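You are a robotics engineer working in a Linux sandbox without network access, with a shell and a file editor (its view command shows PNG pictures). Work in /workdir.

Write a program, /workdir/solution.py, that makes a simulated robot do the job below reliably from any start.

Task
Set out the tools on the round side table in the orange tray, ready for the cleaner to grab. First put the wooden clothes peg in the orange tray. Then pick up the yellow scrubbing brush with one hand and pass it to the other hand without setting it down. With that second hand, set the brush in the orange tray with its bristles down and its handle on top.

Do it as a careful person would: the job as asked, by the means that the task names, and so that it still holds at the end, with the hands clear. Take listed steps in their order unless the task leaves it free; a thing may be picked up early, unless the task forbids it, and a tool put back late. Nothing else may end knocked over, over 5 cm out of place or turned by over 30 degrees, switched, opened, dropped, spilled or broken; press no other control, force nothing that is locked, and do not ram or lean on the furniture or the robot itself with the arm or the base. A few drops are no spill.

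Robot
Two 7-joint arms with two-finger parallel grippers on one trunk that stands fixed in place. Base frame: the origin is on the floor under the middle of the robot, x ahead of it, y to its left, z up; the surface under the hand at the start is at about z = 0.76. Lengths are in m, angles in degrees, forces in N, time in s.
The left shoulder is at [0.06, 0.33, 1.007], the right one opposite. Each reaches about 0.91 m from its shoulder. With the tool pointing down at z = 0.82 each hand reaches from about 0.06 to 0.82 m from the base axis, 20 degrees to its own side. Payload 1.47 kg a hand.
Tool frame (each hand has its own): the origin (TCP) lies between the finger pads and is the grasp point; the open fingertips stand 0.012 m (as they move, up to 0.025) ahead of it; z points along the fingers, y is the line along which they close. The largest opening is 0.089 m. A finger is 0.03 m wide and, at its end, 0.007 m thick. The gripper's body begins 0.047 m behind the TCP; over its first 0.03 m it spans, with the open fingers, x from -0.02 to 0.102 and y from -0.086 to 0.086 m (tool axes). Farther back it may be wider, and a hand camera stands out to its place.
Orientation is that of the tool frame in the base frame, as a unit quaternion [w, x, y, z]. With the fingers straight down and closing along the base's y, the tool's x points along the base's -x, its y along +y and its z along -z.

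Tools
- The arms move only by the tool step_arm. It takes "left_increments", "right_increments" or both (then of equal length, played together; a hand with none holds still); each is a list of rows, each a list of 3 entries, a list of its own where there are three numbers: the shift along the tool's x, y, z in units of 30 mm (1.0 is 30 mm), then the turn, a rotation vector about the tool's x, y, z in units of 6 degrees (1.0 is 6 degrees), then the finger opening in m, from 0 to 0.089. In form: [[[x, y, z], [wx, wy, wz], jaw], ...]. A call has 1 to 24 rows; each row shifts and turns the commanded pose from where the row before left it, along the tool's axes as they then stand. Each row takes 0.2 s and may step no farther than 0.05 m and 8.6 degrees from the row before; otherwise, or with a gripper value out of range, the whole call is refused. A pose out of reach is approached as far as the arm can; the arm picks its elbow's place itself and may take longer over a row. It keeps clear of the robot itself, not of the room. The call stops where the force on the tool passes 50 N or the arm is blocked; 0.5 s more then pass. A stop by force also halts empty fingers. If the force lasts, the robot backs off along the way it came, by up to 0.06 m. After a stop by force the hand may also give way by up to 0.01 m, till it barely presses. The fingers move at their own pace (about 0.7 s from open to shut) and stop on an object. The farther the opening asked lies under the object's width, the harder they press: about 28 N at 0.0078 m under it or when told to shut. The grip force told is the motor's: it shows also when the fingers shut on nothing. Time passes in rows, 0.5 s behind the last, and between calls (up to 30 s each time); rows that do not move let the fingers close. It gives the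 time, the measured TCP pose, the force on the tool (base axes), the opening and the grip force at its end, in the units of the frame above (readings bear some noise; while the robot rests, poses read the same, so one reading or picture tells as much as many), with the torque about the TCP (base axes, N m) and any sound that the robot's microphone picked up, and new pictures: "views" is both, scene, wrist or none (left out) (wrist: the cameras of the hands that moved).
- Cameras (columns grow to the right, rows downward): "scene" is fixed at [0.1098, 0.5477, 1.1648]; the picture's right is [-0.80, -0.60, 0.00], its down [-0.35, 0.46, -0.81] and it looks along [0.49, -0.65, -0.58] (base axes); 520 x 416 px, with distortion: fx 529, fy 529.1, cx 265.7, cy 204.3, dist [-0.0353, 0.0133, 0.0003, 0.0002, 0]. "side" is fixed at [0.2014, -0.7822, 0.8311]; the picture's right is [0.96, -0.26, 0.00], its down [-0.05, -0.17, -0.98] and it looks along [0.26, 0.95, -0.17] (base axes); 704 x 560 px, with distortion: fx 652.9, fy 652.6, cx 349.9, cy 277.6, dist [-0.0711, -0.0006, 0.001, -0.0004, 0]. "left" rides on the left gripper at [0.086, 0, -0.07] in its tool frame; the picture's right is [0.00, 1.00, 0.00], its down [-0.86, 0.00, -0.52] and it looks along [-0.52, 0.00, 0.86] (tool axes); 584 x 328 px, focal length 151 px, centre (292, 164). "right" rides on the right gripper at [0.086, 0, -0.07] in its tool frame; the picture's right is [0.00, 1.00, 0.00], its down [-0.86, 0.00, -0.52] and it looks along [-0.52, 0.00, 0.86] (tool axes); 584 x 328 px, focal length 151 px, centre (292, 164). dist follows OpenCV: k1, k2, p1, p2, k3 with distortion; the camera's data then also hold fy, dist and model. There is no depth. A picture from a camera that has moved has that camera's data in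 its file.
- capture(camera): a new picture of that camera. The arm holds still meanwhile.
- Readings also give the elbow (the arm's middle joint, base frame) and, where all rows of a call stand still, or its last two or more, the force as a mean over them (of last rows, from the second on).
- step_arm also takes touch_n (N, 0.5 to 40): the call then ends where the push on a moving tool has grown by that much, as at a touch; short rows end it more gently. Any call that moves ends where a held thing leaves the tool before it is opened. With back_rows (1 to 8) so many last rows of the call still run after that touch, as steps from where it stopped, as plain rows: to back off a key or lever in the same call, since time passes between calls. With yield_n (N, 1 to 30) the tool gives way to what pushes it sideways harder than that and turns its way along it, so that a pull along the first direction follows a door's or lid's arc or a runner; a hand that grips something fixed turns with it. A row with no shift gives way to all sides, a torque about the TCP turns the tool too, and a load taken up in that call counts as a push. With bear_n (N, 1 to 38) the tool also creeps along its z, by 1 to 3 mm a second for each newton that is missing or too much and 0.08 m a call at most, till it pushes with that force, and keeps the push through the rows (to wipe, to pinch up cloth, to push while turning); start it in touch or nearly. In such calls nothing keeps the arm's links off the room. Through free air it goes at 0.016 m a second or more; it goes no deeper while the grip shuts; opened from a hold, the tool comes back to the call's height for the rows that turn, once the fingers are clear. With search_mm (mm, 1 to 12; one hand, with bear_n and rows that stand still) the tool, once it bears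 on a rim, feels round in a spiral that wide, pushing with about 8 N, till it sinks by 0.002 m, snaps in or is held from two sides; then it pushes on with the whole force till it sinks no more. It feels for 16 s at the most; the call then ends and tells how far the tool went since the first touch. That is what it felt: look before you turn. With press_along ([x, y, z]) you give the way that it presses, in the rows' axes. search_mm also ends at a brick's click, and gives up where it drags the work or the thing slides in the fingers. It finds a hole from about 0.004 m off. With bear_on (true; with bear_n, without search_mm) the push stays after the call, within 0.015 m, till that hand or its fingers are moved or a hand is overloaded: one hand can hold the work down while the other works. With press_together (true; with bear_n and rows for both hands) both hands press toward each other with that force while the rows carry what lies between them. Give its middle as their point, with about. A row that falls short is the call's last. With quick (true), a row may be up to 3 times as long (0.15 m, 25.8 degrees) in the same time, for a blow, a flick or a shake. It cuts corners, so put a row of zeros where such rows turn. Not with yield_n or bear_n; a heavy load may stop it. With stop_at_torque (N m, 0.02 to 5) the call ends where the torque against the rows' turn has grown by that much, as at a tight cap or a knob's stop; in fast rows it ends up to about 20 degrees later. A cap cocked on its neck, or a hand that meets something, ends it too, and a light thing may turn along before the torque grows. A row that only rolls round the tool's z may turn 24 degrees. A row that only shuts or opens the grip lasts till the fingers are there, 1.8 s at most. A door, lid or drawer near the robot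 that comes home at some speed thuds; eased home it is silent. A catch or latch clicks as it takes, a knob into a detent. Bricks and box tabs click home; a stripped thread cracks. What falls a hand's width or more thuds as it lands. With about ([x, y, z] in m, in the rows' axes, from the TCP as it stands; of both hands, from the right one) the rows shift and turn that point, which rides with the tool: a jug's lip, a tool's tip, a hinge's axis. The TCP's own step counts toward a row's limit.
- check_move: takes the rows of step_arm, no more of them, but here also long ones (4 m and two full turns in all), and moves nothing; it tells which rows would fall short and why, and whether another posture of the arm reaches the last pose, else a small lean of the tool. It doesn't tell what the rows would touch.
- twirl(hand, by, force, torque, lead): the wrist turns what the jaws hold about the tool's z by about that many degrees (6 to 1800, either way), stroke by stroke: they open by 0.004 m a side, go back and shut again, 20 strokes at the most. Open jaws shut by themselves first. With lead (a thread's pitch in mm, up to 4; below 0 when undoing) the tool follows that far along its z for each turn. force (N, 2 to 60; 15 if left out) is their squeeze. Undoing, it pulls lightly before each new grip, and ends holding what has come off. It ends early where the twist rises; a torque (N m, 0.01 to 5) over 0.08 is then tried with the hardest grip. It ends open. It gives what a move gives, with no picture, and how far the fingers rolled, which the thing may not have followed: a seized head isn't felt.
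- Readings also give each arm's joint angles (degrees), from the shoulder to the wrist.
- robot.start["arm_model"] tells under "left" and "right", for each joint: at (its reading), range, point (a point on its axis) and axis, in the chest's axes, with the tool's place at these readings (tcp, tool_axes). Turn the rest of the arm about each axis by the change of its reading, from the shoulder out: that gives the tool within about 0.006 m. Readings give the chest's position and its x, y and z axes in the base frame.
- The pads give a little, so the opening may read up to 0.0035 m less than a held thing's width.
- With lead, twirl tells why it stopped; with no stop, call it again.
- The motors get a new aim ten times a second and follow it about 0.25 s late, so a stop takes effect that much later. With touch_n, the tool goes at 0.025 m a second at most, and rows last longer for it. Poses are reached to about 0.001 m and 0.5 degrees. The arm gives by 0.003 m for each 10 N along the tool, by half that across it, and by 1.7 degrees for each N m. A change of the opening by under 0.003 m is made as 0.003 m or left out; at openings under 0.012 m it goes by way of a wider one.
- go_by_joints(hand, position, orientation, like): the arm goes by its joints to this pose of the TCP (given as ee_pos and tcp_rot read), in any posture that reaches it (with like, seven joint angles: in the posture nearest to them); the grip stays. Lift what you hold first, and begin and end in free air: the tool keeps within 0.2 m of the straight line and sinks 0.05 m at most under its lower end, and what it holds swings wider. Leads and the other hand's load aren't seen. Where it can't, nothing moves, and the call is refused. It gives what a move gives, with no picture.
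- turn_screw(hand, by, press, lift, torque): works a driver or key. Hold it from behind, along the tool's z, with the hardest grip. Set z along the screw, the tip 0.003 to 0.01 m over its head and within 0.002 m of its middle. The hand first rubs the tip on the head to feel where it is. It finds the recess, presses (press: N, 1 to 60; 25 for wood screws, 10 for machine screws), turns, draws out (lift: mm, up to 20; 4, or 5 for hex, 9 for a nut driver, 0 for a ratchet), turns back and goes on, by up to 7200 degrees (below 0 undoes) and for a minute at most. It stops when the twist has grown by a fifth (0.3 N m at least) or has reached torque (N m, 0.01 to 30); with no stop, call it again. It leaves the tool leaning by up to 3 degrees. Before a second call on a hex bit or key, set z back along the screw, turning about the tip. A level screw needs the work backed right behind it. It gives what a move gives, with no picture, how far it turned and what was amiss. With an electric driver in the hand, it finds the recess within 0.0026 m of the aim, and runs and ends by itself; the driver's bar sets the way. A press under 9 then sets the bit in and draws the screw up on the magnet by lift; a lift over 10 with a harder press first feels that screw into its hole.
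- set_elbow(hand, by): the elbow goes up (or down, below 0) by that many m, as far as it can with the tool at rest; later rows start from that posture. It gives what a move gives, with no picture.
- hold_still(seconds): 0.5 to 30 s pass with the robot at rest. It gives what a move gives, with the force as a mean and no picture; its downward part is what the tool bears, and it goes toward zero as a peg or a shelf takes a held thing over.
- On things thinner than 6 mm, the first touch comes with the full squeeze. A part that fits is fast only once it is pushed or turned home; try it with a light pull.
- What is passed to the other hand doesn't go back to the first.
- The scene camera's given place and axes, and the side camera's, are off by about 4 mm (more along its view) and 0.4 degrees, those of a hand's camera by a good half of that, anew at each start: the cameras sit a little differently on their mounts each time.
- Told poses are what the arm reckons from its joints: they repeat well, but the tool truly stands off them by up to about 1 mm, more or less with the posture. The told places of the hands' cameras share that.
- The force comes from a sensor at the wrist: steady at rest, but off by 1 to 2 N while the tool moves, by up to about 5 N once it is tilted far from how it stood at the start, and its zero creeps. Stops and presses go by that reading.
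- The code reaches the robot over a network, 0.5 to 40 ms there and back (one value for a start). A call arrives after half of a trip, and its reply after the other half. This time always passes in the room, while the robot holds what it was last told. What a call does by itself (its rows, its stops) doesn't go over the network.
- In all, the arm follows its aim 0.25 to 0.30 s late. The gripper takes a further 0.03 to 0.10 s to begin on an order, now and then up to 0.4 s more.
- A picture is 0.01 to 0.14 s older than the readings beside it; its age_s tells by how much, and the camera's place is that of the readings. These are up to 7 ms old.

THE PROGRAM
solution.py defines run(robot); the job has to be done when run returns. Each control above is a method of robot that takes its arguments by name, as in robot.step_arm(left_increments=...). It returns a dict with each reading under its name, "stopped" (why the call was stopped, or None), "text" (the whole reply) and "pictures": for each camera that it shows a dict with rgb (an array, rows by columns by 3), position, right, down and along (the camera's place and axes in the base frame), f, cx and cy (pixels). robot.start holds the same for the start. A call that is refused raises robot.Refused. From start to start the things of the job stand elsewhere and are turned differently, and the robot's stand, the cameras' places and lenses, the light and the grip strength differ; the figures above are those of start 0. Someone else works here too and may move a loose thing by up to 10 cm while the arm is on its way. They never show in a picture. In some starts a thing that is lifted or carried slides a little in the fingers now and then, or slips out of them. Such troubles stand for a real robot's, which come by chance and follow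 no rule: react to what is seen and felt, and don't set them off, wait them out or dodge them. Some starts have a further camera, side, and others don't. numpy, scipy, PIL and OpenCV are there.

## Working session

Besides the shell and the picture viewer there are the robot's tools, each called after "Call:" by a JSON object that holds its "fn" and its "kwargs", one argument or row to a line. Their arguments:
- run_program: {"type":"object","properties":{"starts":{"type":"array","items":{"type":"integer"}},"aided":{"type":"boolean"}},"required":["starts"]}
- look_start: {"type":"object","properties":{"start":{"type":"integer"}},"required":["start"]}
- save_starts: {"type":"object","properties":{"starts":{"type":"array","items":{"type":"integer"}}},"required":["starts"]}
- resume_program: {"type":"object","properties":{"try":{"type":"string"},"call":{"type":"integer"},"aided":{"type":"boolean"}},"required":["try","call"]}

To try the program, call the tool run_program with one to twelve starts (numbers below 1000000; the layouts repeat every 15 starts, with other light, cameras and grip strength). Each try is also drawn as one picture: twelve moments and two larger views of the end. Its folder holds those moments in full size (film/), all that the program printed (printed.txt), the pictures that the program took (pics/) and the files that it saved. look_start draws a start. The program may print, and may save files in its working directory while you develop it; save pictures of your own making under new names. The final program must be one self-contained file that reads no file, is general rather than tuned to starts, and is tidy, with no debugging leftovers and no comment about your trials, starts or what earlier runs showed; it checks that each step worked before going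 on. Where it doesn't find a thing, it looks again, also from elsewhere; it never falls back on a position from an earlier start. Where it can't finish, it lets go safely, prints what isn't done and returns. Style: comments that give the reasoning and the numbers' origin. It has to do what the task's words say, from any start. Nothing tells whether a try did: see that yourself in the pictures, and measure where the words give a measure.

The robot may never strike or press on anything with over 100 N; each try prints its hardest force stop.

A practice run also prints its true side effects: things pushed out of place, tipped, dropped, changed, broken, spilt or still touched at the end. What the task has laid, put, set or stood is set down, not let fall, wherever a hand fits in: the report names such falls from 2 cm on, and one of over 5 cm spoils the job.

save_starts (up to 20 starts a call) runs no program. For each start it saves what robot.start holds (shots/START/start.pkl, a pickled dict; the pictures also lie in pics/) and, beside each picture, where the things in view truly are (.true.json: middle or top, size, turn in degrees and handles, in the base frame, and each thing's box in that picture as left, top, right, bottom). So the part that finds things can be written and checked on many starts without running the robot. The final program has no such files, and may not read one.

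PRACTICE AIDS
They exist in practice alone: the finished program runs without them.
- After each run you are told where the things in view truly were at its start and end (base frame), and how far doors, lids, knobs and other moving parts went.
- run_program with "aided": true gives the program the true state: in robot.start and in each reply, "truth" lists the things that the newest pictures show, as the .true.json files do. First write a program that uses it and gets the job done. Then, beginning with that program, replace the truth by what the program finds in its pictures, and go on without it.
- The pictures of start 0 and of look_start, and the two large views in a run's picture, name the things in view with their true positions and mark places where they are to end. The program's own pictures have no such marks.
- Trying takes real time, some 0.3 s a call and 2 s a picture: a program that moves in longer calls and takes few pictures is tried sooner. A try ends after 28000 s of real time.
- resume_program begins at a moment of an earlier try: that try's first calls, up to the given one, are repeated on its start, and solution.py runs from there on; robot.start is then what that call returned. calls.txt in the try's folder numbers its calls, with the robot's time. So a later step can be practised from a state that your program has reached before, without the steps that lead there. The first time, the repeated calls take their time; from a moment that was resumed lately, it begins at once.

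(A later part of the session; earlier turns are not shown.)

Call:
{"fn": "run_program", "kwargs": {
  "starts": [130,131,132,133,134,135,136,137],
  "aided": true
}}

```text
start 130: the program ran to its end; ended at 169 s after 142 calls; force stops 0; side effects: scrubber was dropped, not set down; scrubbing brush was let fall 9 cm into its place; picture: runs/015_start130/film.png
truly, at the start (base frame, m): clothes peg middle [0.394, -0.046, 0.526], turned -169.0 degrees; orange tray top [0.594, 0.099, 0.524], turned -57.0 degrees; scrubbing brush middle [0.488, -0.123, 0.563], turned 173.0 degrees; clear spray bottle trigger middle [0.69, 0.04, 0.675], turned to -0.0 degrees (shut 0.0, open 20.0); plastic tray middle [0.594, 0.099, 0.543], turned -57.0 degrees; spray head middle [0.699, 0.055, 0.621], turned 62.0 degrees; round side table middle [0.607, -0.032, 0.261], turned -45.0 degrees; spray bottle middle [0.703, 0.063, 0.596], turned 62.0 degrees
truly, at the end (base frame, m): clothes peg middle [0.609, 0.164, 0.529], turned 138.0 degrees; orange tray top [0.594, 0.099, 0.524], turned -57.0 degrees; scrubbing brush middle [0.413, 0.0, 0.547], turned -103.0 degrees; spray head middle [0.699, 0.055, 0.621], turned 62.0 degrees; plastic tray middle [0.594, 0.099, 0.543], turned -57.0 degrees; clear spray bottle trigger middle [0.691, 0.04, 0.675], turned to -0.0 degrees (shut 0.0, open 20.0); spray bottle middle [0.703, 0.063, 0.596], turned 62.0 degrees
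truly, parts that move: clear spray bottle trigger turns from 0 (shut) to 20 (open) degrees: -0 at the start, -0 to -0 on the way, -0 at the end; floor bin lid turns from 0 (shut) to 98 (open) degrees: -0 at the start, -0 to -0 on the way, -0 at the end
Setback: the left hand stopped on its way.
Setback: the brush slipped out.
Setback: the brush isn't in view.
Setback: the brush isn't in view.
Not done: the brush isn't in the tray.

start 131: the program ran to its end; ended at 150 s after 126 calls; force stops 0; side effects: none; picture: runs/015_start131/film.png
truly, at the start (base frame, m): clothes peg middle [0.516, -0.059, 0.526], turned -155.0 degrees; orange tray top [0.664, 0.1, 0.524], turned -57.0 degrees; scrubbing brush middle [0.527, -0.152, 0.563], turned -144.0 degrees; plastic tray middle [0.664, 0.1, 0.543], turned -57.0 degrees; clear spray bottle trigger middle [0.76, 0.04, 0.675], turned to -0.0 degrees (shut 0.0, open 20.0); spray head middle [0.769, 0.056, 0.621], turned 62.0 degrees
truly, at the end (base frame, m): clothes peg middle [0.686, 0.164, 0.529], turned 153.0 degrees; orange tray top [0.664, 0.1, 0.524], turned -57.0 degrees; scrubbing brush middle [0.638, 0.084, 0.566], turned -57.0 degrees; plastic tray middle [0.664, 0.1, 0.543], turned -57.0 degrees; spray head middle [0.769, 0.056, 0.621], turned 62.0 degrees; clear spray bottle trigger middle [0.76, 0.04, 0.675], turned to -0.0 degrees (shut 0.0, open 20.0)
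truly, parts that move: clear spray bottle trigger turns from 0 (shut) to 20 (open) degrees: -0 at the start, -0 to -0 on the way, -0 at the end; floor bin lid turns from 0 (shut) to 98 (open) degrees: -0 at the start, -0 to -0 on the way, -0 at the end
Setback: the left hand stopped on its way.
Setback: the brush slipped out.
Done.

start 132: the program ran to its end; ended at 137 s after 120 calls; force stops 0; side effects: none; picture: runs/015_start132/film.png
truly, at the start (base frame, m): clothes peg middle [0.382, 0.019, 0.526], turned 103.0 degrees; orange tray top [0.588, 0.176, 0.524], turned -57.0 degrees; scrubbing brush middle [0.479, -0.107, 0.563], turned 65.0 degrees; spray head middle [0.693, 0.132, 0.621], turned 62.0 degrees; clear spray bottle trigger middle [0.685, 0.116, 0.675], turned to -0.0 degrees (shut 0.0, open 20.0); spray bottle middle [0.697, 0.139, 0.596], turned 62.0 degrees; plastic tray middle [0.588, 0.176, 0.543], turned -57.0 degrees; round side table middle [0.601, 0.044, 0.261], turned -45.0 degrees
truly, at the end (base frame, m): clothes peg middle [0.595, 0.238, 0.529], turned 92.0 degrees; scrubbing brush middle [0.563, 0.168, 0.566], turned -57.0 degrees; spray head middle [0.693, 0.132, 0.621], turned 62.0 degrees; clear spray bottle trigger middle [0.685, 0.116, 0.675], turned to -0.0 degrees (shut 0.0, open 20.0); plastic tray middle [0.588, 0.176, 0.543], turned -57.0 degrees; spray bottle middle [0.697, 0.139, 0.596], turned 62.0 degrees
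truly, parts that move: clear spray bottle trigger turns from 0 (shut) to 20 (open) degrees: -0 at the start, -0 to -0 on the way, -0 at the end; floor bin lid turns from 0 (shut) to 98 (open) degrees: -0 at the start, -0 to -0 on the way, -0 at the end
Setback: the brush has moved.
Setback: the right hand stopped on its way.
Done.

start 133: the program ran to its end; ended at 106 s after 95 calls; force stops 0; side effects: scrubber was dropped, not set down; scrubbing brush was let fall 9 cm into its place; picture: runs/015_start133/film.png
truly, at the start (base frame, m): clothes peg middle [0.515, -0.01, 0.526], turned 144.0 degrees; orange tray top [0.631, 0.133, 0.524], turned -57.0 degrees; scrubbing brush middle [0.515, -0.118, 0.563], turned -45.0 degrees; spray head middle [0.736, 0.089, 0.621], turned 62.0 degrees; clear spray bottle trigger middle [0.727, 0.074, 0.675], turned to -0.0 degrees (shut 0.0, open 20.0); spray bottle middle [0.74, 0.097, 0.596], turned 62.0 degrees; plastic tray middle [0.631, 0.133, 0.543], turned -57.0 degrees; round side table middle [0.643, 0.002, 0.261], turned -45.0 degrees
truly, at the end (base frame, m): clothes peg middle [0.655, 0.197, 0.529], turned 155.0 degrees; orange tray top [0.631, 0.133, 0.524], turned -57.0 degrees; scrubbing brush middle [0.455, 0.016, 0.547], turned 108.0 degrees; spray head middle [0.736, 0.089, 0.621], turned 62.0 degrees; plastic tray middle [0.631, 0.133, 0.543], turned -57.0 degrees; clear spray bottle trigger middle [0.727, 0.074, 0.675], turned to -0.0 degrees (shut 0.0, open 20.0); spray bottle middle [0.74, 0.097, 0.596], turned 62.0 degrees
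truly, parts that move: clear spray bottle trigger turns from 0 (shut) to 20 (open) degrees: -0 at the start, -0 to -0 on the way, -0 at the end; floor bin lid turns from 0 (shut) to 98 (open) degrees: -0 at the start, -0 to -0 on the way, -0 at the end
Setback: the left hand stopped on its way.
Setback: the brush slipped out.
Setback: the left hand finds no clear way.
Setback: the left hand finds no clear way.
Not done: the brush isn't in the tray.

start 134: the program ran to its end; ended at 141 s after 121 calls; force stops 0; side effects: none; picture: runs/015_start134/film.png
truly, at the start (base frame, m): clothes peg middle [0.47, -0.068, 0.526], turned -159.0 degrees; orange tray top [0.629, 0.135, 0.524], turned -57.0 degrees; scrubbing brush middle [0.551, -0.137, 0.563], turned -113.0 degrees; plastic tray middle [0.629, 0.135, 0.543], turned -57.0 degrees; clear spray bottle trigger middle [0.726, 0.075, 0.675], turned to -0.0 degrees (shut 0.0, open 20.0); spray head middle [0.734, 0.091, 0.621], turned 62.0 degrees; spray bottle middle [0.738, 0.098, 0.596], turned 62.0 degrees; round side table middle [0.642, 0.003, 0.261], turned -45.0 degrees
truly, at the end (base frame, m): clothes peg middle [0.639, 0.193, 0.529], turned 153.0 degrees; orange tray top [0.629, 0.135, 0.524], turned -57.0 degrees; scrubbing brush middle [0.597, 0.121, 0.566], turned 123.0 degrees; spray head middle [0.734, 0.091, 0.621], turned 62.0 degrees; plastic tray middle [0.629, 0.135, 0.543], turned -57.0 degrees; clear spray bottle trigger middle [0.726, 0.075, 0.675], turned to -0.0 degrees (shut 0.0, open 20.0); spray bottle middle [0.738, 0.098, 0.596], turned 62.0 degrees
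truly, parts that move: clear spray bottle trigger turns from 0 (shut) to 20 (open) degrees: -0 at the start, -0 to -0 on the way, -0 at the end; floor bin lid turns from 0 (shut) to 98 (open) degrees: -0 at the start, -0 to -0 on the way, -0 at the end
Setback: the left hand stopped on its way.
Setback: the brush slipped out.
Done.

start 135: the program ran to its end; ended at 156 s after 132 calls; force stops 0; side effects: scrubber was dropped, not set down; scrubbing brush was let fall 8 cm into its place; picture: runs/015_start135/film.png
truly, at the start (base frame, m): clothes peg middle [0.372, -0.044, 0.526], turned -107.0 degrees; orange tray top [0.59, 0.103, 0.524], turned -57.0 degrees; scrubbing brush middle [0.519, -0.139, 0.563], turned 158.0 degrees; plastic tray middle [0.59, 0.103, 0.543], turned -57.0 degrees; clear spray bottle trigger middle [0.686, 0.044, 0.675], turned to -0.0 degrees (shut 0.0, open 20.0); spray head middle [0.695, 0.06, 0.621], turned 62.0 degrees; spray bottle middle [0.699, 0.067, 0.596], turned 62.0 degrees
truly, at the end (base frame, m): clothes peg middle [0.61, 0.171, 0.529], turned -88.0 degrees; orange tray top [0.59, 0.103, 0.524], turned -57.0 degrees; scrubbing brush middle [0.402, 0.011, 0.547], turned -101.0 degrees; spray head middle [0.695, 0.06, 0.621], turned 62.0 degrees; clear spray bottle trigger middle [0.686, 0.044, 0.675], turned to -0.0 degrees (shut 0.0, open 20.0); plastic tray middle [0.59, 0.103, 0.543], turned -57.0 degrees; spray bottle middle [0.699, 0.067, 0.596], turned 62.0 degrees
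truly, parts that move: clear spray bottle trigger turns from 0 (shut) to 20 (open) degrees: -0 at the start, -0 to -0 on the way, -0 at the end; floor bin lid turns from 0 (shut) to 98 (open) degrees: -0 at the start, -0 to -0 on the way, -0 at the end
Setback: the peg has moved.
Setback: the left hand stopped on its way.
Setback: the brush slipped out.
Setback: the left hand finds no clear way.
Not done: the brush isn't in the tray.

start 136: the program ran to its end; ended at 161 s after 142 calls; force stops 0; side effects: scrubber was dropped, not set down; scrubbing brush was let fall 10 cm into its place; picture: runs/015_start136/film.png
truly, at the start (base frame, m): clothes peg middle [0.424, 0.013, 0.526], turned 140.0 degrees; orange tray top [0.658, 0.176, 0.524], turned -57.0 degrees; scrubbing brush middle [0.546, -0.105, 0.563], turned -87.0 degrees; plastic tray middle [0.658, 0.176, 0.543], turned -57.0 degrees; spray head middle [0.763, 0.133, 0.621], turned 62.0 degrees; clear spray bottle trigger middle [0.755, 0.117, 0.675], turned to -0.0 degrees (shut 0.0, open 20.0); spray bottle middle [0.767, 0.14, 0.596], turned 62.0 degrees; round side table middle [0.671, 0.045, 0.261], turned -45.0 degrees
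truly, at the end (base frame, m): clothes peg middle [0.677, 0.239, 0.529], turned 153.0 degrees; orange tray top [0.659, 0.175, 0.524], turned -56.0 degrees; scrubbing brush middle [0.673, 0.134, 0.55], turned 105.0 degrees; plastic tray middle [0.659, 0.175, 0.543], turned -56.0 degrees; spray head middle [0.764, 0.132, 0.621], turned 62.0 degrees; clear spray bottle trigger middle [0.755, 0.116, 0.675], turned to -0.0 degrees (shut 0.0, open 20.0); spray bottle middle [0.768, 0.14, 0.596], turned 62.0 degrees
truly, parts that move: clear spray bottle trigger turns from 0 (shut) to 20 (open) degrees: -0 at the start, -0 to -0 on the way, -0 at the end; floor bin lid turns from 0 (shut) to 98 (open) degrees: -0 at the start, -0 to -0 on the way, -0 at the end
Setback: the left hand stopped on its way.
Setback: the brush slipped out.
Setback: the brush isn't in view.
Setback: the brush isn't in view.
Not done: the brush isn't in the tray.

start 137: the program ran to its end; ended at 88 s after 82 calls; force stops 0; side effects: scrubbing brush was let fall 5 cm into its place; picture: runs/015_start137/film.png
truly, at the start (base frame, m): clothes peg middle [0.559, -0.086, 0.526], turned -39.0 degrees; orange tray top [0.627, 0.137, 0.524], turned -57.0 degrees; scrubbing brush middle [0.51, -0.114, 0.563], turned -45.0 degrees; spray head middle [0.731, 0.093, 0.621], turned 62.0 degrees; clear spray bottle trigger middle [0.723, 0.078, 0.675], turned to -0.0 degrees (shut 0.0, open 20.0); plastic tray middle [0.627, 0.137, 0.543], turned -57.0 degrees; spray bottle middle [0.735, 0.101, 0.596], turned 62.0 degrees; round side table middle [0.639, 0.006, 0.261], turned -45.0 degrees
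truly, at the end (base frame, m): clothes peg middle [0.633, 0.197, 0.529], turned -72.0 degrees; orange tray top [0.627, 0.137, 0.524], turned -57.0 degrees; scrubbing brush middle [0.498, -0.077, 0.563], turned 34.0 degrees; spray head middle [0.731, 0.093, 0.621], turned 62.0 degrees; plastic tray middle [0.627, 0.137, 0.543], turned -57.0 degrees; clear spray bottle trigger middle [0.723, 0.078, 0.675], turned to -0.0 degrees (shut 0.0, open 20.0); spray bottle middle [0.735, 0.101, 0.596], turned 62.0 degrees
truly, parts that move: clear spray bottle trigger turns from 0 (shut) to 20 (open) degrees: -0 at the start, -0 to -0 on the way, -0 at the end; floor bin lid turns from 0 (shut) to 98 (open) degrees: -0 at the start, -0 to -0 on the way, -0 at the end
Setback: the right hand stopped on its way.
Setback: the brush slipped out.
Setback: the right hand stopped on its way.
Setback: the brush slipped out.
Not done: the brush isn't in the tray; the brush wasn't passed to the other hand.
```

```bash
cd /workdir && ls && wc -l src/*.py && cat dev/build.sh && cat src/a_geom.py
```

```text
dev
pics
runs
shots
solution.py
src
start0
  188 src/a_geom.py
  397 src/b_see.py
   88 src/c_move.py
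  256 src/d_plan.py
  362 src/e_job.py
 1291 total
cd /workdir; if [ "$1" = final ]; then cat src/*.py > solution.py; else cat src/*.py dev/hooks.py $1 > solution.py; fi; python3 -m py_compile solution.py; rm -rf __pycache__
import heapq
from collections import namedtuple
from contextlib import contextmanager, suppress
from itertools import islice, product

import cv2
import numpy as np
from scipy.optimize import least_squares, minimize
from scipy.spatial.transform import Rotation

HANDS = ("left", "right")
UP = np.array([0.0, 0.0, 1.0])

# ---------------------------------------------------------------------------
# Sizes (m). They were measured on the furniture, the tools and the gripper.
# Where anything stands is always found in the pictures.
# ---------------------------------------------------------------------------
TABLE_Z = 0.521                         # top of the round side table
TABLE_R, INLAY_R = 0.279, 0.250         # its wooden edge and its pale inlay
INLAY_COLOUR = np.array([1.075, 1.036, 0.89])    # red, green and blue over their mean
TRAY_RIM = np.array([0.135, 0.114])     # half sizes of the tray's rim
TRAY_FLOOR = np.array([0.113, 0.092])   # half sizes of its floor
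TRAY_H, FLOOR_Z = 0.045, TABLE_Z + 0.003
BOTTLE_R, BOTTLE_H = 0.0215, 0.185
PEG_L, PEG_W, PEG_H = 0.072, 0.012, 0.010
# The brush's frame: origin under the middle of the bristles, x to the pointed
# nose, z up to the handle. BAR is the middle of the handle's straight part.
BAR = np.array([-0.009, 0.0, 0.075])
BAR_W = 0.0255
SIDE_ROLL = 112                         # toppled, it lies on its plate's edge and its handle


def unit(v):
    return v / np.linalg.norm(v, axis=-1, keepdims=True)


def turn(axis, degrees):
    return Rotation.from_euler(axis, degrees, degrees=True).as_matrix()


def angle_of(rotation):
    return np.degrees(np.arccos(np.clip((np.trace(rotation) - 1) / 2, -1, 1)))


def heading(vector):
    return np.degrees(np.arctan2(vector[1], vector[0]))


def wrap(degrees, low=-180.0, span=360.0):
    return (degrees - low) % span + low


def ramp(x, zero, one):
    return np.clip((x - zero) / (one - zero), 0.0, 1.0)


class Pose:
    """A place p and axes R (columns); `a @ b` chains poses, a(x) maps points."""

    def __init__(self, p=(0, 0, 0), R=np.eye(3)):
        self.p, self.R = np.array(p, float), np.array(R, float)

    def __matmul__(self, other):
        return Pose(self(other.p), self.R @ other.R)

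    def __call__(self, points):
        return np.asarray(points, float) @ self.R.T + self.p

    def local(self, points):
        return (np.asarray(points, float) - self.p) @ self.R

    def inverse(self):
        return Pose(-self.p @ self.R, self.R.T)

    def moved(self, shift):
        return Pose(self.p + shift, self.R)

    def yaw(self):
        return heading(self.R[:, 0])

    def tilt(self):
        return np.degrees(np.arccos(np.clip(self.R[2, 2], -1, 1)))


def flat_pose(x, y, z, yaw):
    return Pose((x, y, z), turn("z", yaw))


class Shape:
    """A union of capsules: segments from a to b with radii r."""

    def __init__(self, a, b, r):
        self.a, self.b, self.r = np.array(a, float), np.array(b, float), np.array(r, float)

    @staticmethod
    def chains(*chains):
        """Each chain is (radius, point, point, ...)."""
        rows = [(a, b, r) for r, *points in chains for a, b in zip(points, points[1:])]
        return Shape(*zip(*rows))

    def __add__(self, other):
        return Shape(np.vstack([self.a, other.a]), np.vstack([self.b, other.b]), np.r_[self.r, other.r])

    def at(self, pose):
        return Shape(pose(self.a), pose(self.b), self.r)

    def balls(self):
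        """Centres and radii of balls, no more than a radius apart, that fill it."""
        counts = np.ceil(np.linalg.norm(self.b - self.a, axis=1) / np.maximum(self.r, 0.007)).astype(int) + 1
        centres = [np.linspace(a, b, n) for a, b, n in zip(self.a, self.b, counts)]
        return np.vstack(centres), np.repeat(self.r, counts)

    def distance(self, points):
        """From each point to the surface (below 0 inside)."""
        e = self.b - self.a
        along = points @ e.T - (self.a * e).sum(1)
        square = (points ** 2).sum(1)[:, None] - 2 * points @ self.a.T + (self.a ** 2).sum(1)
        length = np.maximum((e * e).sum(1), 1e-12)
        t = np.clip(along / length, 0, 1)
        return (np.sqrt(np.maximum(square - 2 * t * along + t * t * length, 0)) - self.r).min(1)

    def misses(self, origin, rays):
        """By how much each unit ray misses each capsule, and how far along the ray."""
        a, e = self.a - origin, self.b - self.a
        ad, ed = rays @ a.T, rays @ e.T
        aa, ae, ee = (a * a).sum(1) - ad ** 2, (a * e).sum(1) - ad * ed, (e * e).sum(1) - ed ** 2
        t = np.clip(-ae / np.maximum(ee, 1e-12), 0, 1)
        return np.sqrt(np.maximum(aa + 2 * t * ae + t * t * ee, 0)) - self.r, ad + t * ed

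    def miss(self, origin, rays):
        return self.misses(origin, rays)[0].min(1)


def mirrored(*chains):
    return [(r, *[(x, s * y, z) for x, y, z in points]) for s in (1, -1) for r, *points in chains]


# The brush's yellow part, fitted to its outline: the plate's edge and filling,
# and the loop, whose oval section is two tubes side by side.
BRUSH_YELLOW = Shape.chains(*mirrored(
    (0.007, (0.074, 0, 0.028), (0.074, 0.005, 0.028), (0.044, 0.0255, 0.028),
     (-0.074, 0.0172, 0.028), (-0.074, 0, 0.028)),
    (0.007, (0.054, 0.015, 0.028), (-0.074, 0.010, 0.028)),
    (0.007, (0.074, 0.005, 0.028), (-0.074, 0.003, 0.028)),
    (0.009, (0.054, 0.0038, 0.036), (0.048, 0.0038, 0.064), (0.0347, 0.0038, 0.075),
     (-0.0528, 0.0038, 0.075), (-0.0652, 0.0038, 0.066), (-0.0663, 0.0038, 0.036))))
BRUSH = BRUSH_YELLOW + Shape.chains(*mirrored(
    (0.009, (0.060, 0.003, 0.009), (0.042, 0.020, 0.009), (-0.068, 0.014, 0.009), (-0.068, 0, 0.009))))
PEG = Shape.chains((PEG_W / 2, (-0.030, 0, 0), (0.030, 0, 0)))
NOTHING = Shape.chains((0, (0, 0, 0), (0, 0, 0)))


def tip_reach(jaw):
    """How far the fingertips stand ahead of the TCP: the linkage swings on an arc."""
    return float(np.interp(jaw, (0.03, 0.045, 0.06, 0.072, 0.089), (0.025, 0.0235, 0.021, 0.018, 0.0124)))


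def finger_shape(jaw):
    tip, pad = tip_reach(jaw), jaw / 2
    return Shape.chains(*mirrored(
        *[(0.004, (x, pad + 0.004, tip - 0.004), (x, pad + 0.004, tip - 0.040)) for x in (-0.012, 0, 0.012)],
        (0.006, (0, pad + 0.007, tip - 0.015), (0, pad + 0.007, tip - 0.040))))


def body_shape(jaw):
    """The rest of a hand in its tool frame: linkage, housing, flange, camera and back plate."""
    root = (0, jaw / 2 + 0.008, tip_reach(jaw) - 0.046)
    knuckle = (0, 0.047 + 0.385 * jaw, -0.040 - 0.29 * jaw)
    return Shape.chains(
        *mirrored((0.008, root, knuckle, (0, 0.044, -0.080)), (0.012, root, (0, 0.018, -0.055))),
        *[(0.012, (x, -0.041, -0.058), (x, 0.041, -0.058)) for x in (-0.010, 0.018)],
        *[(0.030, (0.005, -0.024, z), (0.005, 0.024, z)) for z in (-0.082, -0.108)],
        (0.037, (0, -0.012, -0.135), (0, 0.012, -0.135)),
        (0.044, (0, 0, -0.160), (0, 0, -0.260)),
        (0.014, (0, -0.048, -0.165), (0, 0.048, -0.165)),
        (0.020, (0.093, -0.003, -0.081), (0.093, 0.003, -0.081)),
        (0.007, (0.080, 0, -0.090), (0.035, 0, -0.122)),
        *[(0.015, (-0.042, -0.008, z), (-0.042, 0.008, z)) for z in (-0.093, -0.108)])


def hand_shape(jaw):
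    return finger_shape(jaw) + body_shape(jaw)


def box_distance(points, half, radius=0.0):
    """Signed distance to a box with rounded corners, in as many dimensions as `half` has."""
    d = np.abs(points) - half + radius
    return np.linalg.norm(np.maximum(d, 0), axis=-1) + np.minimum(d.max(-1), 0) - radius
```

```bash
cd /workdir && cat src/b_see.py
```

```text
# ---------------------------------------------------------------------------
# Seeing
# ---------------------------------------------------------------------------
# The least that counts as seen. A brush in plain view matches about 0.9. A peg scores
# 0.6 and more; the table's wooden edge and other look-alikes stay under 0.35.
BRUSH_MATCH, PEG_SCORE = 0.6, 0.45


class View:
    """One picture of a hand camera, its colour classes and what the robot hides in it."""

    def __init__(self, hand, picture, robot_shape, gains=(1, 1, 1)):
        self.hand, self.robot = hand, robot_shape
        self.origin = np.array(picture["position"], float)
        self.axes = np.array([picture["right"], picture["down"], picture["along"]], float)
        self.f, self.middle = picture["f"], np.array([picture["cx"], picture["cy"]])
        self.rgb = cv2.GaussianBlur(np.asarray(picture["rgb"], np.float32)[..., :3] / 255, (0, 0), 0.6)
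        self.classify(gains)

    def classify(self, gains):
        """Soft masks by hue and saturation, which hardly change in shadow.

        The camera's tone curve adds 10 degrees of hue from black to white, and 5 more where
        red is clipped. Without that the hues are: tray 7-14, the table's edge 20-26,
        peg 28-36, brush 38-48. The inlay's saturation stays under 0.35.
        """
        hue, self.sat, _ = cv2.split(cv2.cvtColor(self.rgb * np.float32(gains), cv2.COLOR_RGB2HSV))
        self.val = self.rgb.max(-1)
        self.hue = hue = wrap(hue, -60) - 10 * (self.val - 0.5) - 5 * ramp(self.val, 0.97, 1.0)
        lit = ramp(self.val, 0.05, 0.09)
        self.orange = lit * ramp(hue, -5, 2) * ramp(hue, 20, 16) * ramp(self.sat, 0.50, 0.64)
        self.brown = lit * ramp(hue, 15, 19) * ramp(hue, 31, 27) * ramp(self.sat, 0.40, 0.55)
        # Shadows and bristles take on colour from their surroundings, so dark pixels need more of it.
        vivid = self.sat + 0.3 * (np.minimum(self.val, 0.65) - 0.5)
        # Where the table's edge blurs into the inlay, hue times colourfulness stays under about 11.
        self.wood = (lit * ramp(hue - 3 * ramp(self.val, 0.3, 0.1), 25, 29) * ramp(hue, 42, 37)
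                     * ramp(vivid * hue, 10, 14))
        # The tray's strong colour bleeds into a thin thing, so in there all that is duller counts.
        self.dull = lit * np.maximum(ramp(hue, 15, 20), ramp(self.sat, 0.76, 0.64))
        yellow = lit * ramp(hue, 33, 39) * ramp(hue, 66, 58) * ramp(vivid, 0.42, 0.58)
        # Where yellow blurs into orange, the edge lies halfway between their hues.
        around = np.ones((7, 7), np.uint8)
        fringe = cv2.dilate(yellow, around) * cv2.dilate(self.orange, around) * ramp(hue, 21, 29) * ramp(self.sat, 0.4, 0.55)
        self.yellow = np.maximum(yellow, lit * fringe)

    def white_balance(self, table):
        """Channel gains that give the table's inlay its own cream colour; None if little of it shows."""
        points = grid(table, INLAY_R, 0.01, TABLE_Z).reshape(-1, 3)
        points = points[np.linalg.norm(points - table, axis=1) < INLAY_R - 0.015]
        colours = self.sample(self.rgb, points[~self.hidden(points, self.robot, 0.005)])
        top, low = colours.max(1), colours.min(1)
        colours = colours[(low > 0.55 * top) & (top > 0.12) & (top < 0.95)]
        if len(colours) < 100:
            return None
        colours = colours[colours.max(1) >= np.percentile(colours.max(1), 60)]
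        return INLAY_COLOUR / np.median(colours / colours.mean(1, keepdims=True), axis=0)

    def project(self, points):
        """Pixels of points; those behind the camera land outside the picture."""
        q = (points - self.origin) @ self.axes.T
        return self.middle + self.f * np.clip(q[..., :2] / np.maximum(q[..., 2:], 1e-6), -5, 5)

    def rays(self, pixels):
        return unit(np.c_[(pixels - self.middle) / self.f, np.ones(len(pixels))] @ self.axes)

    def on_plane(self, rays, z):
        return self.origin + rays * ((z - self.origin[2]) / np.minimum(rays[:, 2:], -1e-3))

    def sample(self, image, points):
        """The image's values at a list or a grid of points; 0 outside the picture."""
        pixels = self.project(points).astype(np.float32)
        if pixels.ndim == 2:
            return self.sample(image, points[:, None])[:, 0] if len(points) else image[0, :0]
        return cv2.remap(np.float32(image), pixels[..., 0], pixels[..., 1], cv2.INTER_LINEAR)

    def hidden(self, points, shape, margin=0.002):
        """Whether the shape stands between the camera and each point."""
        offsets = points.reshape(-1, 3) - self.origin
        ranges = np.linalg.norm(offsets, axis=1, keepdims=True)
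        miss, depth = shape.misses(self.origin, offsets / ranges)
        # A hand camera sits inside its own housing, which hides nothing.
        return ((miss < margin) & (depth > 0.035) & (depth < ranges)).any(1).reshape(points.shape[:-1])

    def outline(self, mask, most=160):
        """Rays through the edge of a soft mask, leaving out the picture's border."""
        x, y, w, h = cv2.boundingRect((mask > 0.5).astype(np.uint8))
        if w == 0:
            return np.zeros((0, 3))
        x, y = max(x - 2, 0), max(y - 2, 0)
        fine = cv2.resize(mask[y:y + h + 4, x:x + w + 4], None, fx=3, fy=3) > 0.5
        contours, _ = cv2.findContours(fine.astype(np.uint8), cv2.RETR_EXTERNAL, cv2.CHAIN_APPROX_NONE)
        # Holes are mostly highlights, and short contours are grain.
        longest = max(len(c) for c in contours)
        pixels = np.vstack([c[:, 0] for c in contours if len(c) >= 0.1 * longest]) / 3 - 1 / 3 + (x, y)
        pixels = pixels[((pixels > 1) & (pixels < np.array(mask.shape[::-1]) - 2)).all(1)]
        return self.rays(pixels[::len(pixels) // most + 1]) if len(pixels) else np.zeros((0, 3))

    def blobs(self, image, centre, reach, z, least_area):
        """The image with only those patches left that lie near `centre` at height z and are
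        big enough (area as seen from the camera), and the rays through their middles."""
        count, labels, stats, middles = cv2.connectedComponentsWithStats((image > 0.5).astype(np.uint8))
        rays = self.rays(np.nan_to_num(middles))
        places = self.on_plane(rays, z)
        # A pixel at angle a from the optical axis covers cos(a)^3 / f^2 of solid angle.
        areas = (stats[:, cv2.CC_STAT_AREA] * (rays @ self.axes[2]) ** 3
                 * ((places - self.origin) ** 2).sum(1) / self.f ** 2)
        keep = (np.linalg.norm(places[:, :2] - centre[:2], axis=1) < reach) & (areas > least_area)
        keep[0] = False
        near = cv2.dilate(keep[labels].astype(np.uint8), np.ones((3, 3), np.uint8))
        return image * near, places[keep], areas[keep]


def grid(centre, half, step, z):
    ticks = np.arange(-round(half / step), round(half / step) + 1) * step
    x, y = np.meshgrid(centre[0] + ticks, centre[1] + ticks)
    return np.stack([x, y, np.full_like(x, z)], -1)


def find_table(views):
    """The middle of the table's top, or None: where a brown ring surrounds a pale one."""
    points = grid((0.6, 0.0), 0.6, 0.004, TABLE_Z)     # all the floor plan that the arms reach
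    radius = np.linalg.norm(grid((0, 0), 0.3, 0.004, 0), axis=-1)
    edge = ((radius > INLAY_R) & (radius < TABLE_R - 0.008)).astype(np.float32)
    beside = ((radius > INLAY_R - 0.028) & (radius < INLAY_R)).astype(np.float32)
    kernel = edge / edge.sum() - beside / beside.sum()
    score = sum(cv2.filter2D(view.sample(view.brown, points), -1, kernel, borderType=cv2.BORDER_CONSTANT)
                for view in views)
    best = np.unravel_index(score.argmax(), score.shape)
    return points[best] if score[best] > 0.1 * len(views) else None


def fit(gaps, start, scale=0.0015, steps=25, prior=None):
    """The parameters that close the gaps, and their cost.

    Large gaps, as of edges that something else cuts off, count for little (Cauchy's loss). An
    outline's errors hang together, so all of it weighs as 30 measurements against `prior`,
    which gives each parameter's distance from what is expected in standard deviations.
    """
    def residuals(q):
        r = gaps(q) / scale
        return np.r_[np.sign(r) * np.sqrt(np.log1p(r * r) * 30 / len(r)), prior(q) if prior else []]

    return least_squares(residuals, start, max_nfev=steps, ftol=1e-4, xtol=1e-4, x_scale="jac")


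def centred(gaps):
    """In shadow and against another colour a whole outline lies up to 0.003 inside the true one,
    which would draw a tapering or half hidden thing out of place. Most of that is taken
    out; the rest is left to tell how far away the thing is."""
    return gaps - 0.7 * np.clip(gaps, -0.003, 0.001).mean()


def tray_miss(view, rays, tray):
    """By how much rays miss the tray: it is the hull of its rim, its lip and its foot."""
    levels = ((TRAY_H - 0.002, TRAY_RIM), (TRAY_H - 0.008, TRAY_RIM), (0.001, TRAY_FLOOR + 0.002))
    gaps = [box_distance(tray.local(view.on_plane(rays, TABLE_Z + z))[:, :2], half, 0.02) for z, half in levels]
    return np.min(gaps, axis=0)


def find_tray(views, table, known=None):
    """The tray's pose from the outline of the large orange patches; None where too little shows."""
    edges, guesses = [], []
    for view in views:
        mask, places, areas = view.blobs(view.orange, table, TABLE_R, TABLE_Z + TRAY_H / 2, 0.004)
        rays = view.outline(mask)
        rays = rays[~view.hidden(view.on_plane(rays, TABLE_Z + TRAY_H), view.robot, 0.005)]
        if len(rays) > 30:
            edges.append((view, rays))
            guesses.append((areas.max(), places[areas.argmax()]))
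    if not edges:
        return None

    def tray_at(q):
        return flat_pose(q[0], q[1], TABLE_Z, q[2])

    def gaps(q):
        return np.concatenate([centred(tray_miss(view, rays, tray_at(q))) for view, rays in edges])

    def share(q):
        """How much of the way round the tray the outline fits it, in 36 sectors."""
        rim = np.vstack([view.on_plane(rays, TABLE_Z + TRAY_H) for view, rays in edges])
        return len(set(heading(tray_at(q).local(rim[np.abs(gaps(q)) < 0.004]).T) // 10)) / 36

    guess = max(guesses, key=lambda g: g[0])[1]
    rough = min((fit(gaps, (*guess[:2], yaw), 0.006) for yaw in range(0, 180, 30)), key=lambda f: f.cost)
    anew = fit(gaps, rough.x).x
    if known is None:
        return tray_at(anew) if share(anew) > 0.4 else None
    # Hands often hide much of it, so a known pose is only set right, unless another is plainly better.
    old = np.array([*known.p[:2], known.yaw()])
    near = fit(gaps, old, 0.003, prior=lambda q: (q - old) / (0.002, 0.002, 1)).x
    if share(anew) > max(share(near) + 0.2, 0.5):
        return tray_at((*anew[:2], wrap(anew[2], old[2] - 90, 180)))
    return tray_at(near) if share(near) > 0.8 else None


# Places on the tray's floor, in its frame, where a bottle fits.
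BOTTLE_SPOTS = grid((0, 0), 0.11, 0.005, FLOOR_Z - TABLE_Z).reshape(-1, 3)
BOTTLE_SPOTS = BOTTLE_SPOTS[box_distance(BOTTLE_SPOTS[:, :2], TRAY_FLOOR) < -0.012]


def bottle_votes(views, tray):
    """For each spot, how much speaks for the clear bottle standing there: it pales the orange behind it."""
    feet = tray(BOTTLE_SPOTS)
    bottles = Shape(feet + BOTTLE_R * UP, feet + 0.10 * UP, np.full(len(feet), BOTTLE_R))
    opening = grid((0, 0), 0.135, 0.006, TRAY_H).reshape(-1, 3)
    opening = tray(opening[box_distance(opening[:, :2], TRAY_RIM, 0.02) < -0.006])
    votes = np.zeros(len(feet))
    for view in views:
        points = opening[~view.hidden(opening, view.robot, 0.006)]
        pale = ramp(view.sat, 0.72, 0.6) * ramp(view.hue, 24, 20) * ramp(view.val, 0.12, 0.2)
        votes += view.sample(pale - view.orange, points) @ (bottles.misses(view.origin, unit(points - view.origin))[0] < 0)
    return votes


def bottle_shape(foot):
    """Generous: its spray head may point any way."""
    return Shape.chains((BOTTLE_R + 0.004, foot, foot + 0.12 * UP), (0.04, foot + 0.14 * UP, foot + (BOTTLE_H - 0.025) * UP))


def ground_under(point, tray):
    return FLOOR_Z if box_distance(tray.local(point)[:2], TRAY_FLOOR) < 0 else TABLE_Z


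def brush_edges(views, centre, reach):
    """Per view the rays along the brush's yellow outline, and places to start fitting from."""
    edges, guesses = [], []
    for view in views:
        mask, places, areas = view.blobs(view.yellow, centre, reach, centre[2], 0.0004)
        rays = view.outline(mask)
        if len(rays):
            # Where a finger cuts the outline off, it isn't the brush's own.
            far = view.origin + rays * np.linalg.norm(centre - view.origin)
            rays = rays[~view.hidden(far, view.robot, 0.002)]
        if len(rays) > 25:
            edges.append((view, rays))
            guesses.append((areas.sum(), np.average(places, axis=0, weights=areas)))
    return edges, [place for _, place in sorted(guesses, key=lambda g: -g[0])]


def brush_gaps(edges, pose):
    shape = BRUSH_YELLOW.at(pose)
    return np.concatenate([centred(shape.miss(view.origin, rays)) for view, rays in edges])


def brush_match(edges, pose):
    """The share of the outline that the pose explains to 4 mm, less the share of the
    brush that should then be in plain view and isn't yellow."""
    points = pose(BRUSH_YELLOW.balls()[0])
    wrong = shown = 0
    for view, _ in edges:
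        plain = points[~view.hidden(points, view.robot, 0.004) & (view.sample(view.val, points) > 0.15)]
        wrong, shown = wrong + (view.sample(view.yellow, plain) < 0.2).sum(), shown + len(plain)
    return np.mean(np.abs(brush_gaps(edges, pose)) < 0.004) - wrong / max(shown, 1)


def resting_brush(x, y, z, yaw, roll):
    """The brush with its plate's middle over (x, y), rolled about its length, lying on height z."""
    R = turn("z", yaw) @ turn("x", roll)
    shape = BRUSH.at(Pose(R=R))
    lowest = (np.minimum(shape.a[:, 2], shape.b[:, 2]) - shape.r).min()
    return Pose(np.array([x, y, 0]) - R[:, 2] * (0.045, 0.045, 0) + (z - lowest) * UP, R)


def find_brush(views, table, tray):
    """The pose of the brush at rest and how well it matches, or (None, 0). In doubt it stands upright."""
    edges, guesses = brush_edges(views, table + 0.05 * UP, TABLE_R + 0.04)
    if not edges:
        return None, 0.0
    z = ground_under(guesses[0], tray)
    thinned = [(view, rays[::3]) for view, rays in edges]
    tries = []
    for roll in (0, SIDE_ROLL, -SIDE_ROLL):
        def gaps(q, some=thinned):
            return brush_gaps(some, resting_brush(q[0], q[1], z, q[2], roll))

        rough = sorted((fit(gaps, (*guesses[0][:2], yaw), 0.005, 10) for yaw in range(0, 360, 45)),
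                       key=lambda f: f.cost)
        # Its two ends are much alike, so the best guess is also tried the other way round.
        for start in [f.x for f in rough[:3]] + [rough[0].x + (0, 0, 180)]:
            fine = fit(lambda q: gaps(q, edges), start)
            pose = resting_brush(*fine.x[:2], z, fine.x[2], roll)
            tries.append((pose, brush_match(edges, pose) - 0.1 * (roll != 0), fine.cost))
        pose, match, _ = max(tries, key=lambda t: t[1] - t[2] / 30)
        if match > 0.85:        # plainly found
            break
    return pose, match


def refit_brush(views, pose):
    """The brush's pose after a shift and turn on the table from `pose`, and how well it
    matches; (None, 0) where nothing yellow shows near there."""
    edges, _ = brush_edges(views, pose((0, 0, 0.05)), 0.2)
    if not edges:
        return None, 0.0

    def shifted(q):
        return Pose(pose.p + (q[0], q[1], 0), turn("z", q[2]) @ pose.R)

    best = shifted(fit(lambda q: brush_gaps(edges, shifted(q)), (0, 0, 0), 0.003,
                       prior=lambda q: q / (0.008, 0.008, 8)).x)
    return best, brush_match(edges, best)


def find_held_brush(views, tool, hold):
    """The brush's pose in the tool's frame, starting from `hold`, and how well it matches.

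    It can slide and swing between the pads, but they keep its handle in their middle plane.
    """
    edges, _ = brush_edges(views, (tool @ hold)((0, 0, 0.05)), 0.15)
    if not edges:
        return hold, 0.0

    def held(q):
        return Pose(q[:3], Rotation.from_rotvec(q[3:], degrees=True).as_matrix()) @ hold

    def gaps(q):
        return brush_gaps(edges, tool @ held(q))

    def prior(q):
        off_plane = held(q)([BAR - (0.04, 0, 0), BAR + (0.04, 0, 0)])[:, 1]
        return np.r_[off_plane / 0.002, q / (0.006, 0.003, 0.004, 2, 7, 2)]

    rough = [fit(gaps, (0, 0, 0, 0, swing, 0), 0.004, 12, prior) for swing in (0, -20, 20)]
    pose = held(fit(gaps, min(rough, key=lambda f: f.cost).x, prior=prior).x)
    return pose, brush_match(edges, tool @ pose)


def peg_template(yaw, shift=(0, 0)):
    """Weights on a 2 mm grid for the peg itself and for a band around it. The band counts
    double beyond the ends, which tells a peg from a piece of a long edge."""
    offsets = ((grid((0, 0), 0.062, 0.002, 0) - (*shift, 0)) @ turn("z", yaw))[..., :2]
    gap = box_distance(offsets, np.array([PEG_L, PEG_W]) / 2)
    bar, band = ramp(gap, 0.0015, -0.0015), ramp(gap, 0.003, 0.006) * ramp(gap, 0.016, 0.013)
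    ends = ramp(box_distance(np.abs(offsets) - (0.053, 0), np.array([0.008, 0.006])), 0.0015, -0.0015)
    return np.float32(bar / bar.sum()), np.float32(band / band.sum() + 0.7 * ends / ends.sum())


def behind_wall(view, points, tray):
    """Whether the tray's wall, with its 0.012 wide lip, hides each point."""
    at_rim = view.on_plane(unit(points.reshape(-1, 3) - view.origin), TABLE_Z + TRAY_H).reshape(points.shape)
    over_rim = box_distance(tray.local(at_rim)[..., :2], TRAY_RIM, 0.02)
    inside = box_distance(tray.local(points)[..., :2], TRAY_FLOOR) < 0
    return np.where(inside, over_rim > -0.012, over_rim < 0.003) & (points[..., 2] < TABLE_Z + TRAY_H)


def wood_map(views, points, covers, tray):
    """How much each of a grid of points looks like wood, and how far that can be told."""
    coarse = points[::2, ::2]
    from_floor = box_distance(tray.local(points)[..., :2], TRAY_FLOOR)
    covered = covers.distance(coarse.reshape(-1, 3)).reshape(coarse.shape[:2]) < 0.004
    wood, seen, near = np.zeros((3, *points.shape[:2]))
    for view in views:
        free = ~view.hidden(coarse, view.robot + covers, 0.005) & ~behind_wall(view, coarse, tray) & ~covered
        free = np.kron(free, np.ones((2, 2)))[:len(points), :len(points)]
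        # From 0.42 m on the peg is under 4 pixels wide and blurs into its ground.
        sharp = (0.42 ** 2 / ((points - view.origin) ** 2).sum(-1)) ** 2
        weight = sharp * free * view.sample(ramp(view.val, 0.05, 0.11), points)
        wood += weight * np.where(from_floor < 0, view.sample(view.dull, points), view.sample(view.wood, points))
        seen, near = seen + weight, near + sharp
    # The spring and the gap between the peg's tails are filled in.
    wood = cv2.morphologyEx(np.float32(wood / np.maximum(seen, 1)), cv2.MORPH_CLOSE, np.ones((5, 5), np.uint8))
    # Only a close view gets the benefit of the doubt for what is hidden or in deep shadow.
    return wood, np.float32(np.max([wood, ramp(seen, 0, 1), ramp(near, 6, 2)], axis=0))


def find_peg(views, centre, reach, covers, tray):
    """The best pose for a lying peg within reach of centre, and its score (1 is perfect).

    The pictures are laid flat at the height of the peg's middle and searched for a bar of wood
    colour that has none around it. `covers` is what may hide the table, beside the hands.
    """
    points = grid(centre, reach + 0.064, 0.002, TABLE_Z + PEG_H / 2)
    points[box_distance(tray.local(points)[..., :2], TRAY_FLOOR) < 0, 2] += FLOOR_Z - TABLE_Z
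    wood, known = wood_map(views, points, covers, tray)

    def score(template, total):
        bar, band = template
        return (total(wood, bar) - total(wood, band)) / np.maximum(total(known, bar), 0.67)

    def everywhere(image, weights):
        return cv2.filter2D(image, -1, weights, borderType=cv2.BORDER_CONSTANT)

    def at_best(image, weights):
        return (image[row - 31:row + 32, column - 31:column + 32] * weights).sum()

    allowed = np.linalg.norm(points[..., :2] - centre[:2], axis=-1) < reach
    maps = np.where(allowed, [score(peg_template(yaw), everywhere) for yaw in range(0, 180, 10)], -9)
    k, row, column = np.unravel_index(maps.argmax(), maps.shape)
    start = np.array([0, 0, 10 * k])        # mm, mm, degrees
    best = minimize(lambda q: -score(peg_template(q[2], np.clip(q[:2], -6, 6) / 1000), at_best), start,
                    method="Nelder-Mead",
                    options={"initial_simplex": start + np.diag([2, 2, 4, 0])[:, :3], "xatol": 0.1, "fatol": 1e-3})
    x, y, z = points[row, column] + (*np.clip(best.x[:2], -6, 6) / 1000, 0)
    return flat_pose(x, y, z, best.x[2]), -best.fun
```

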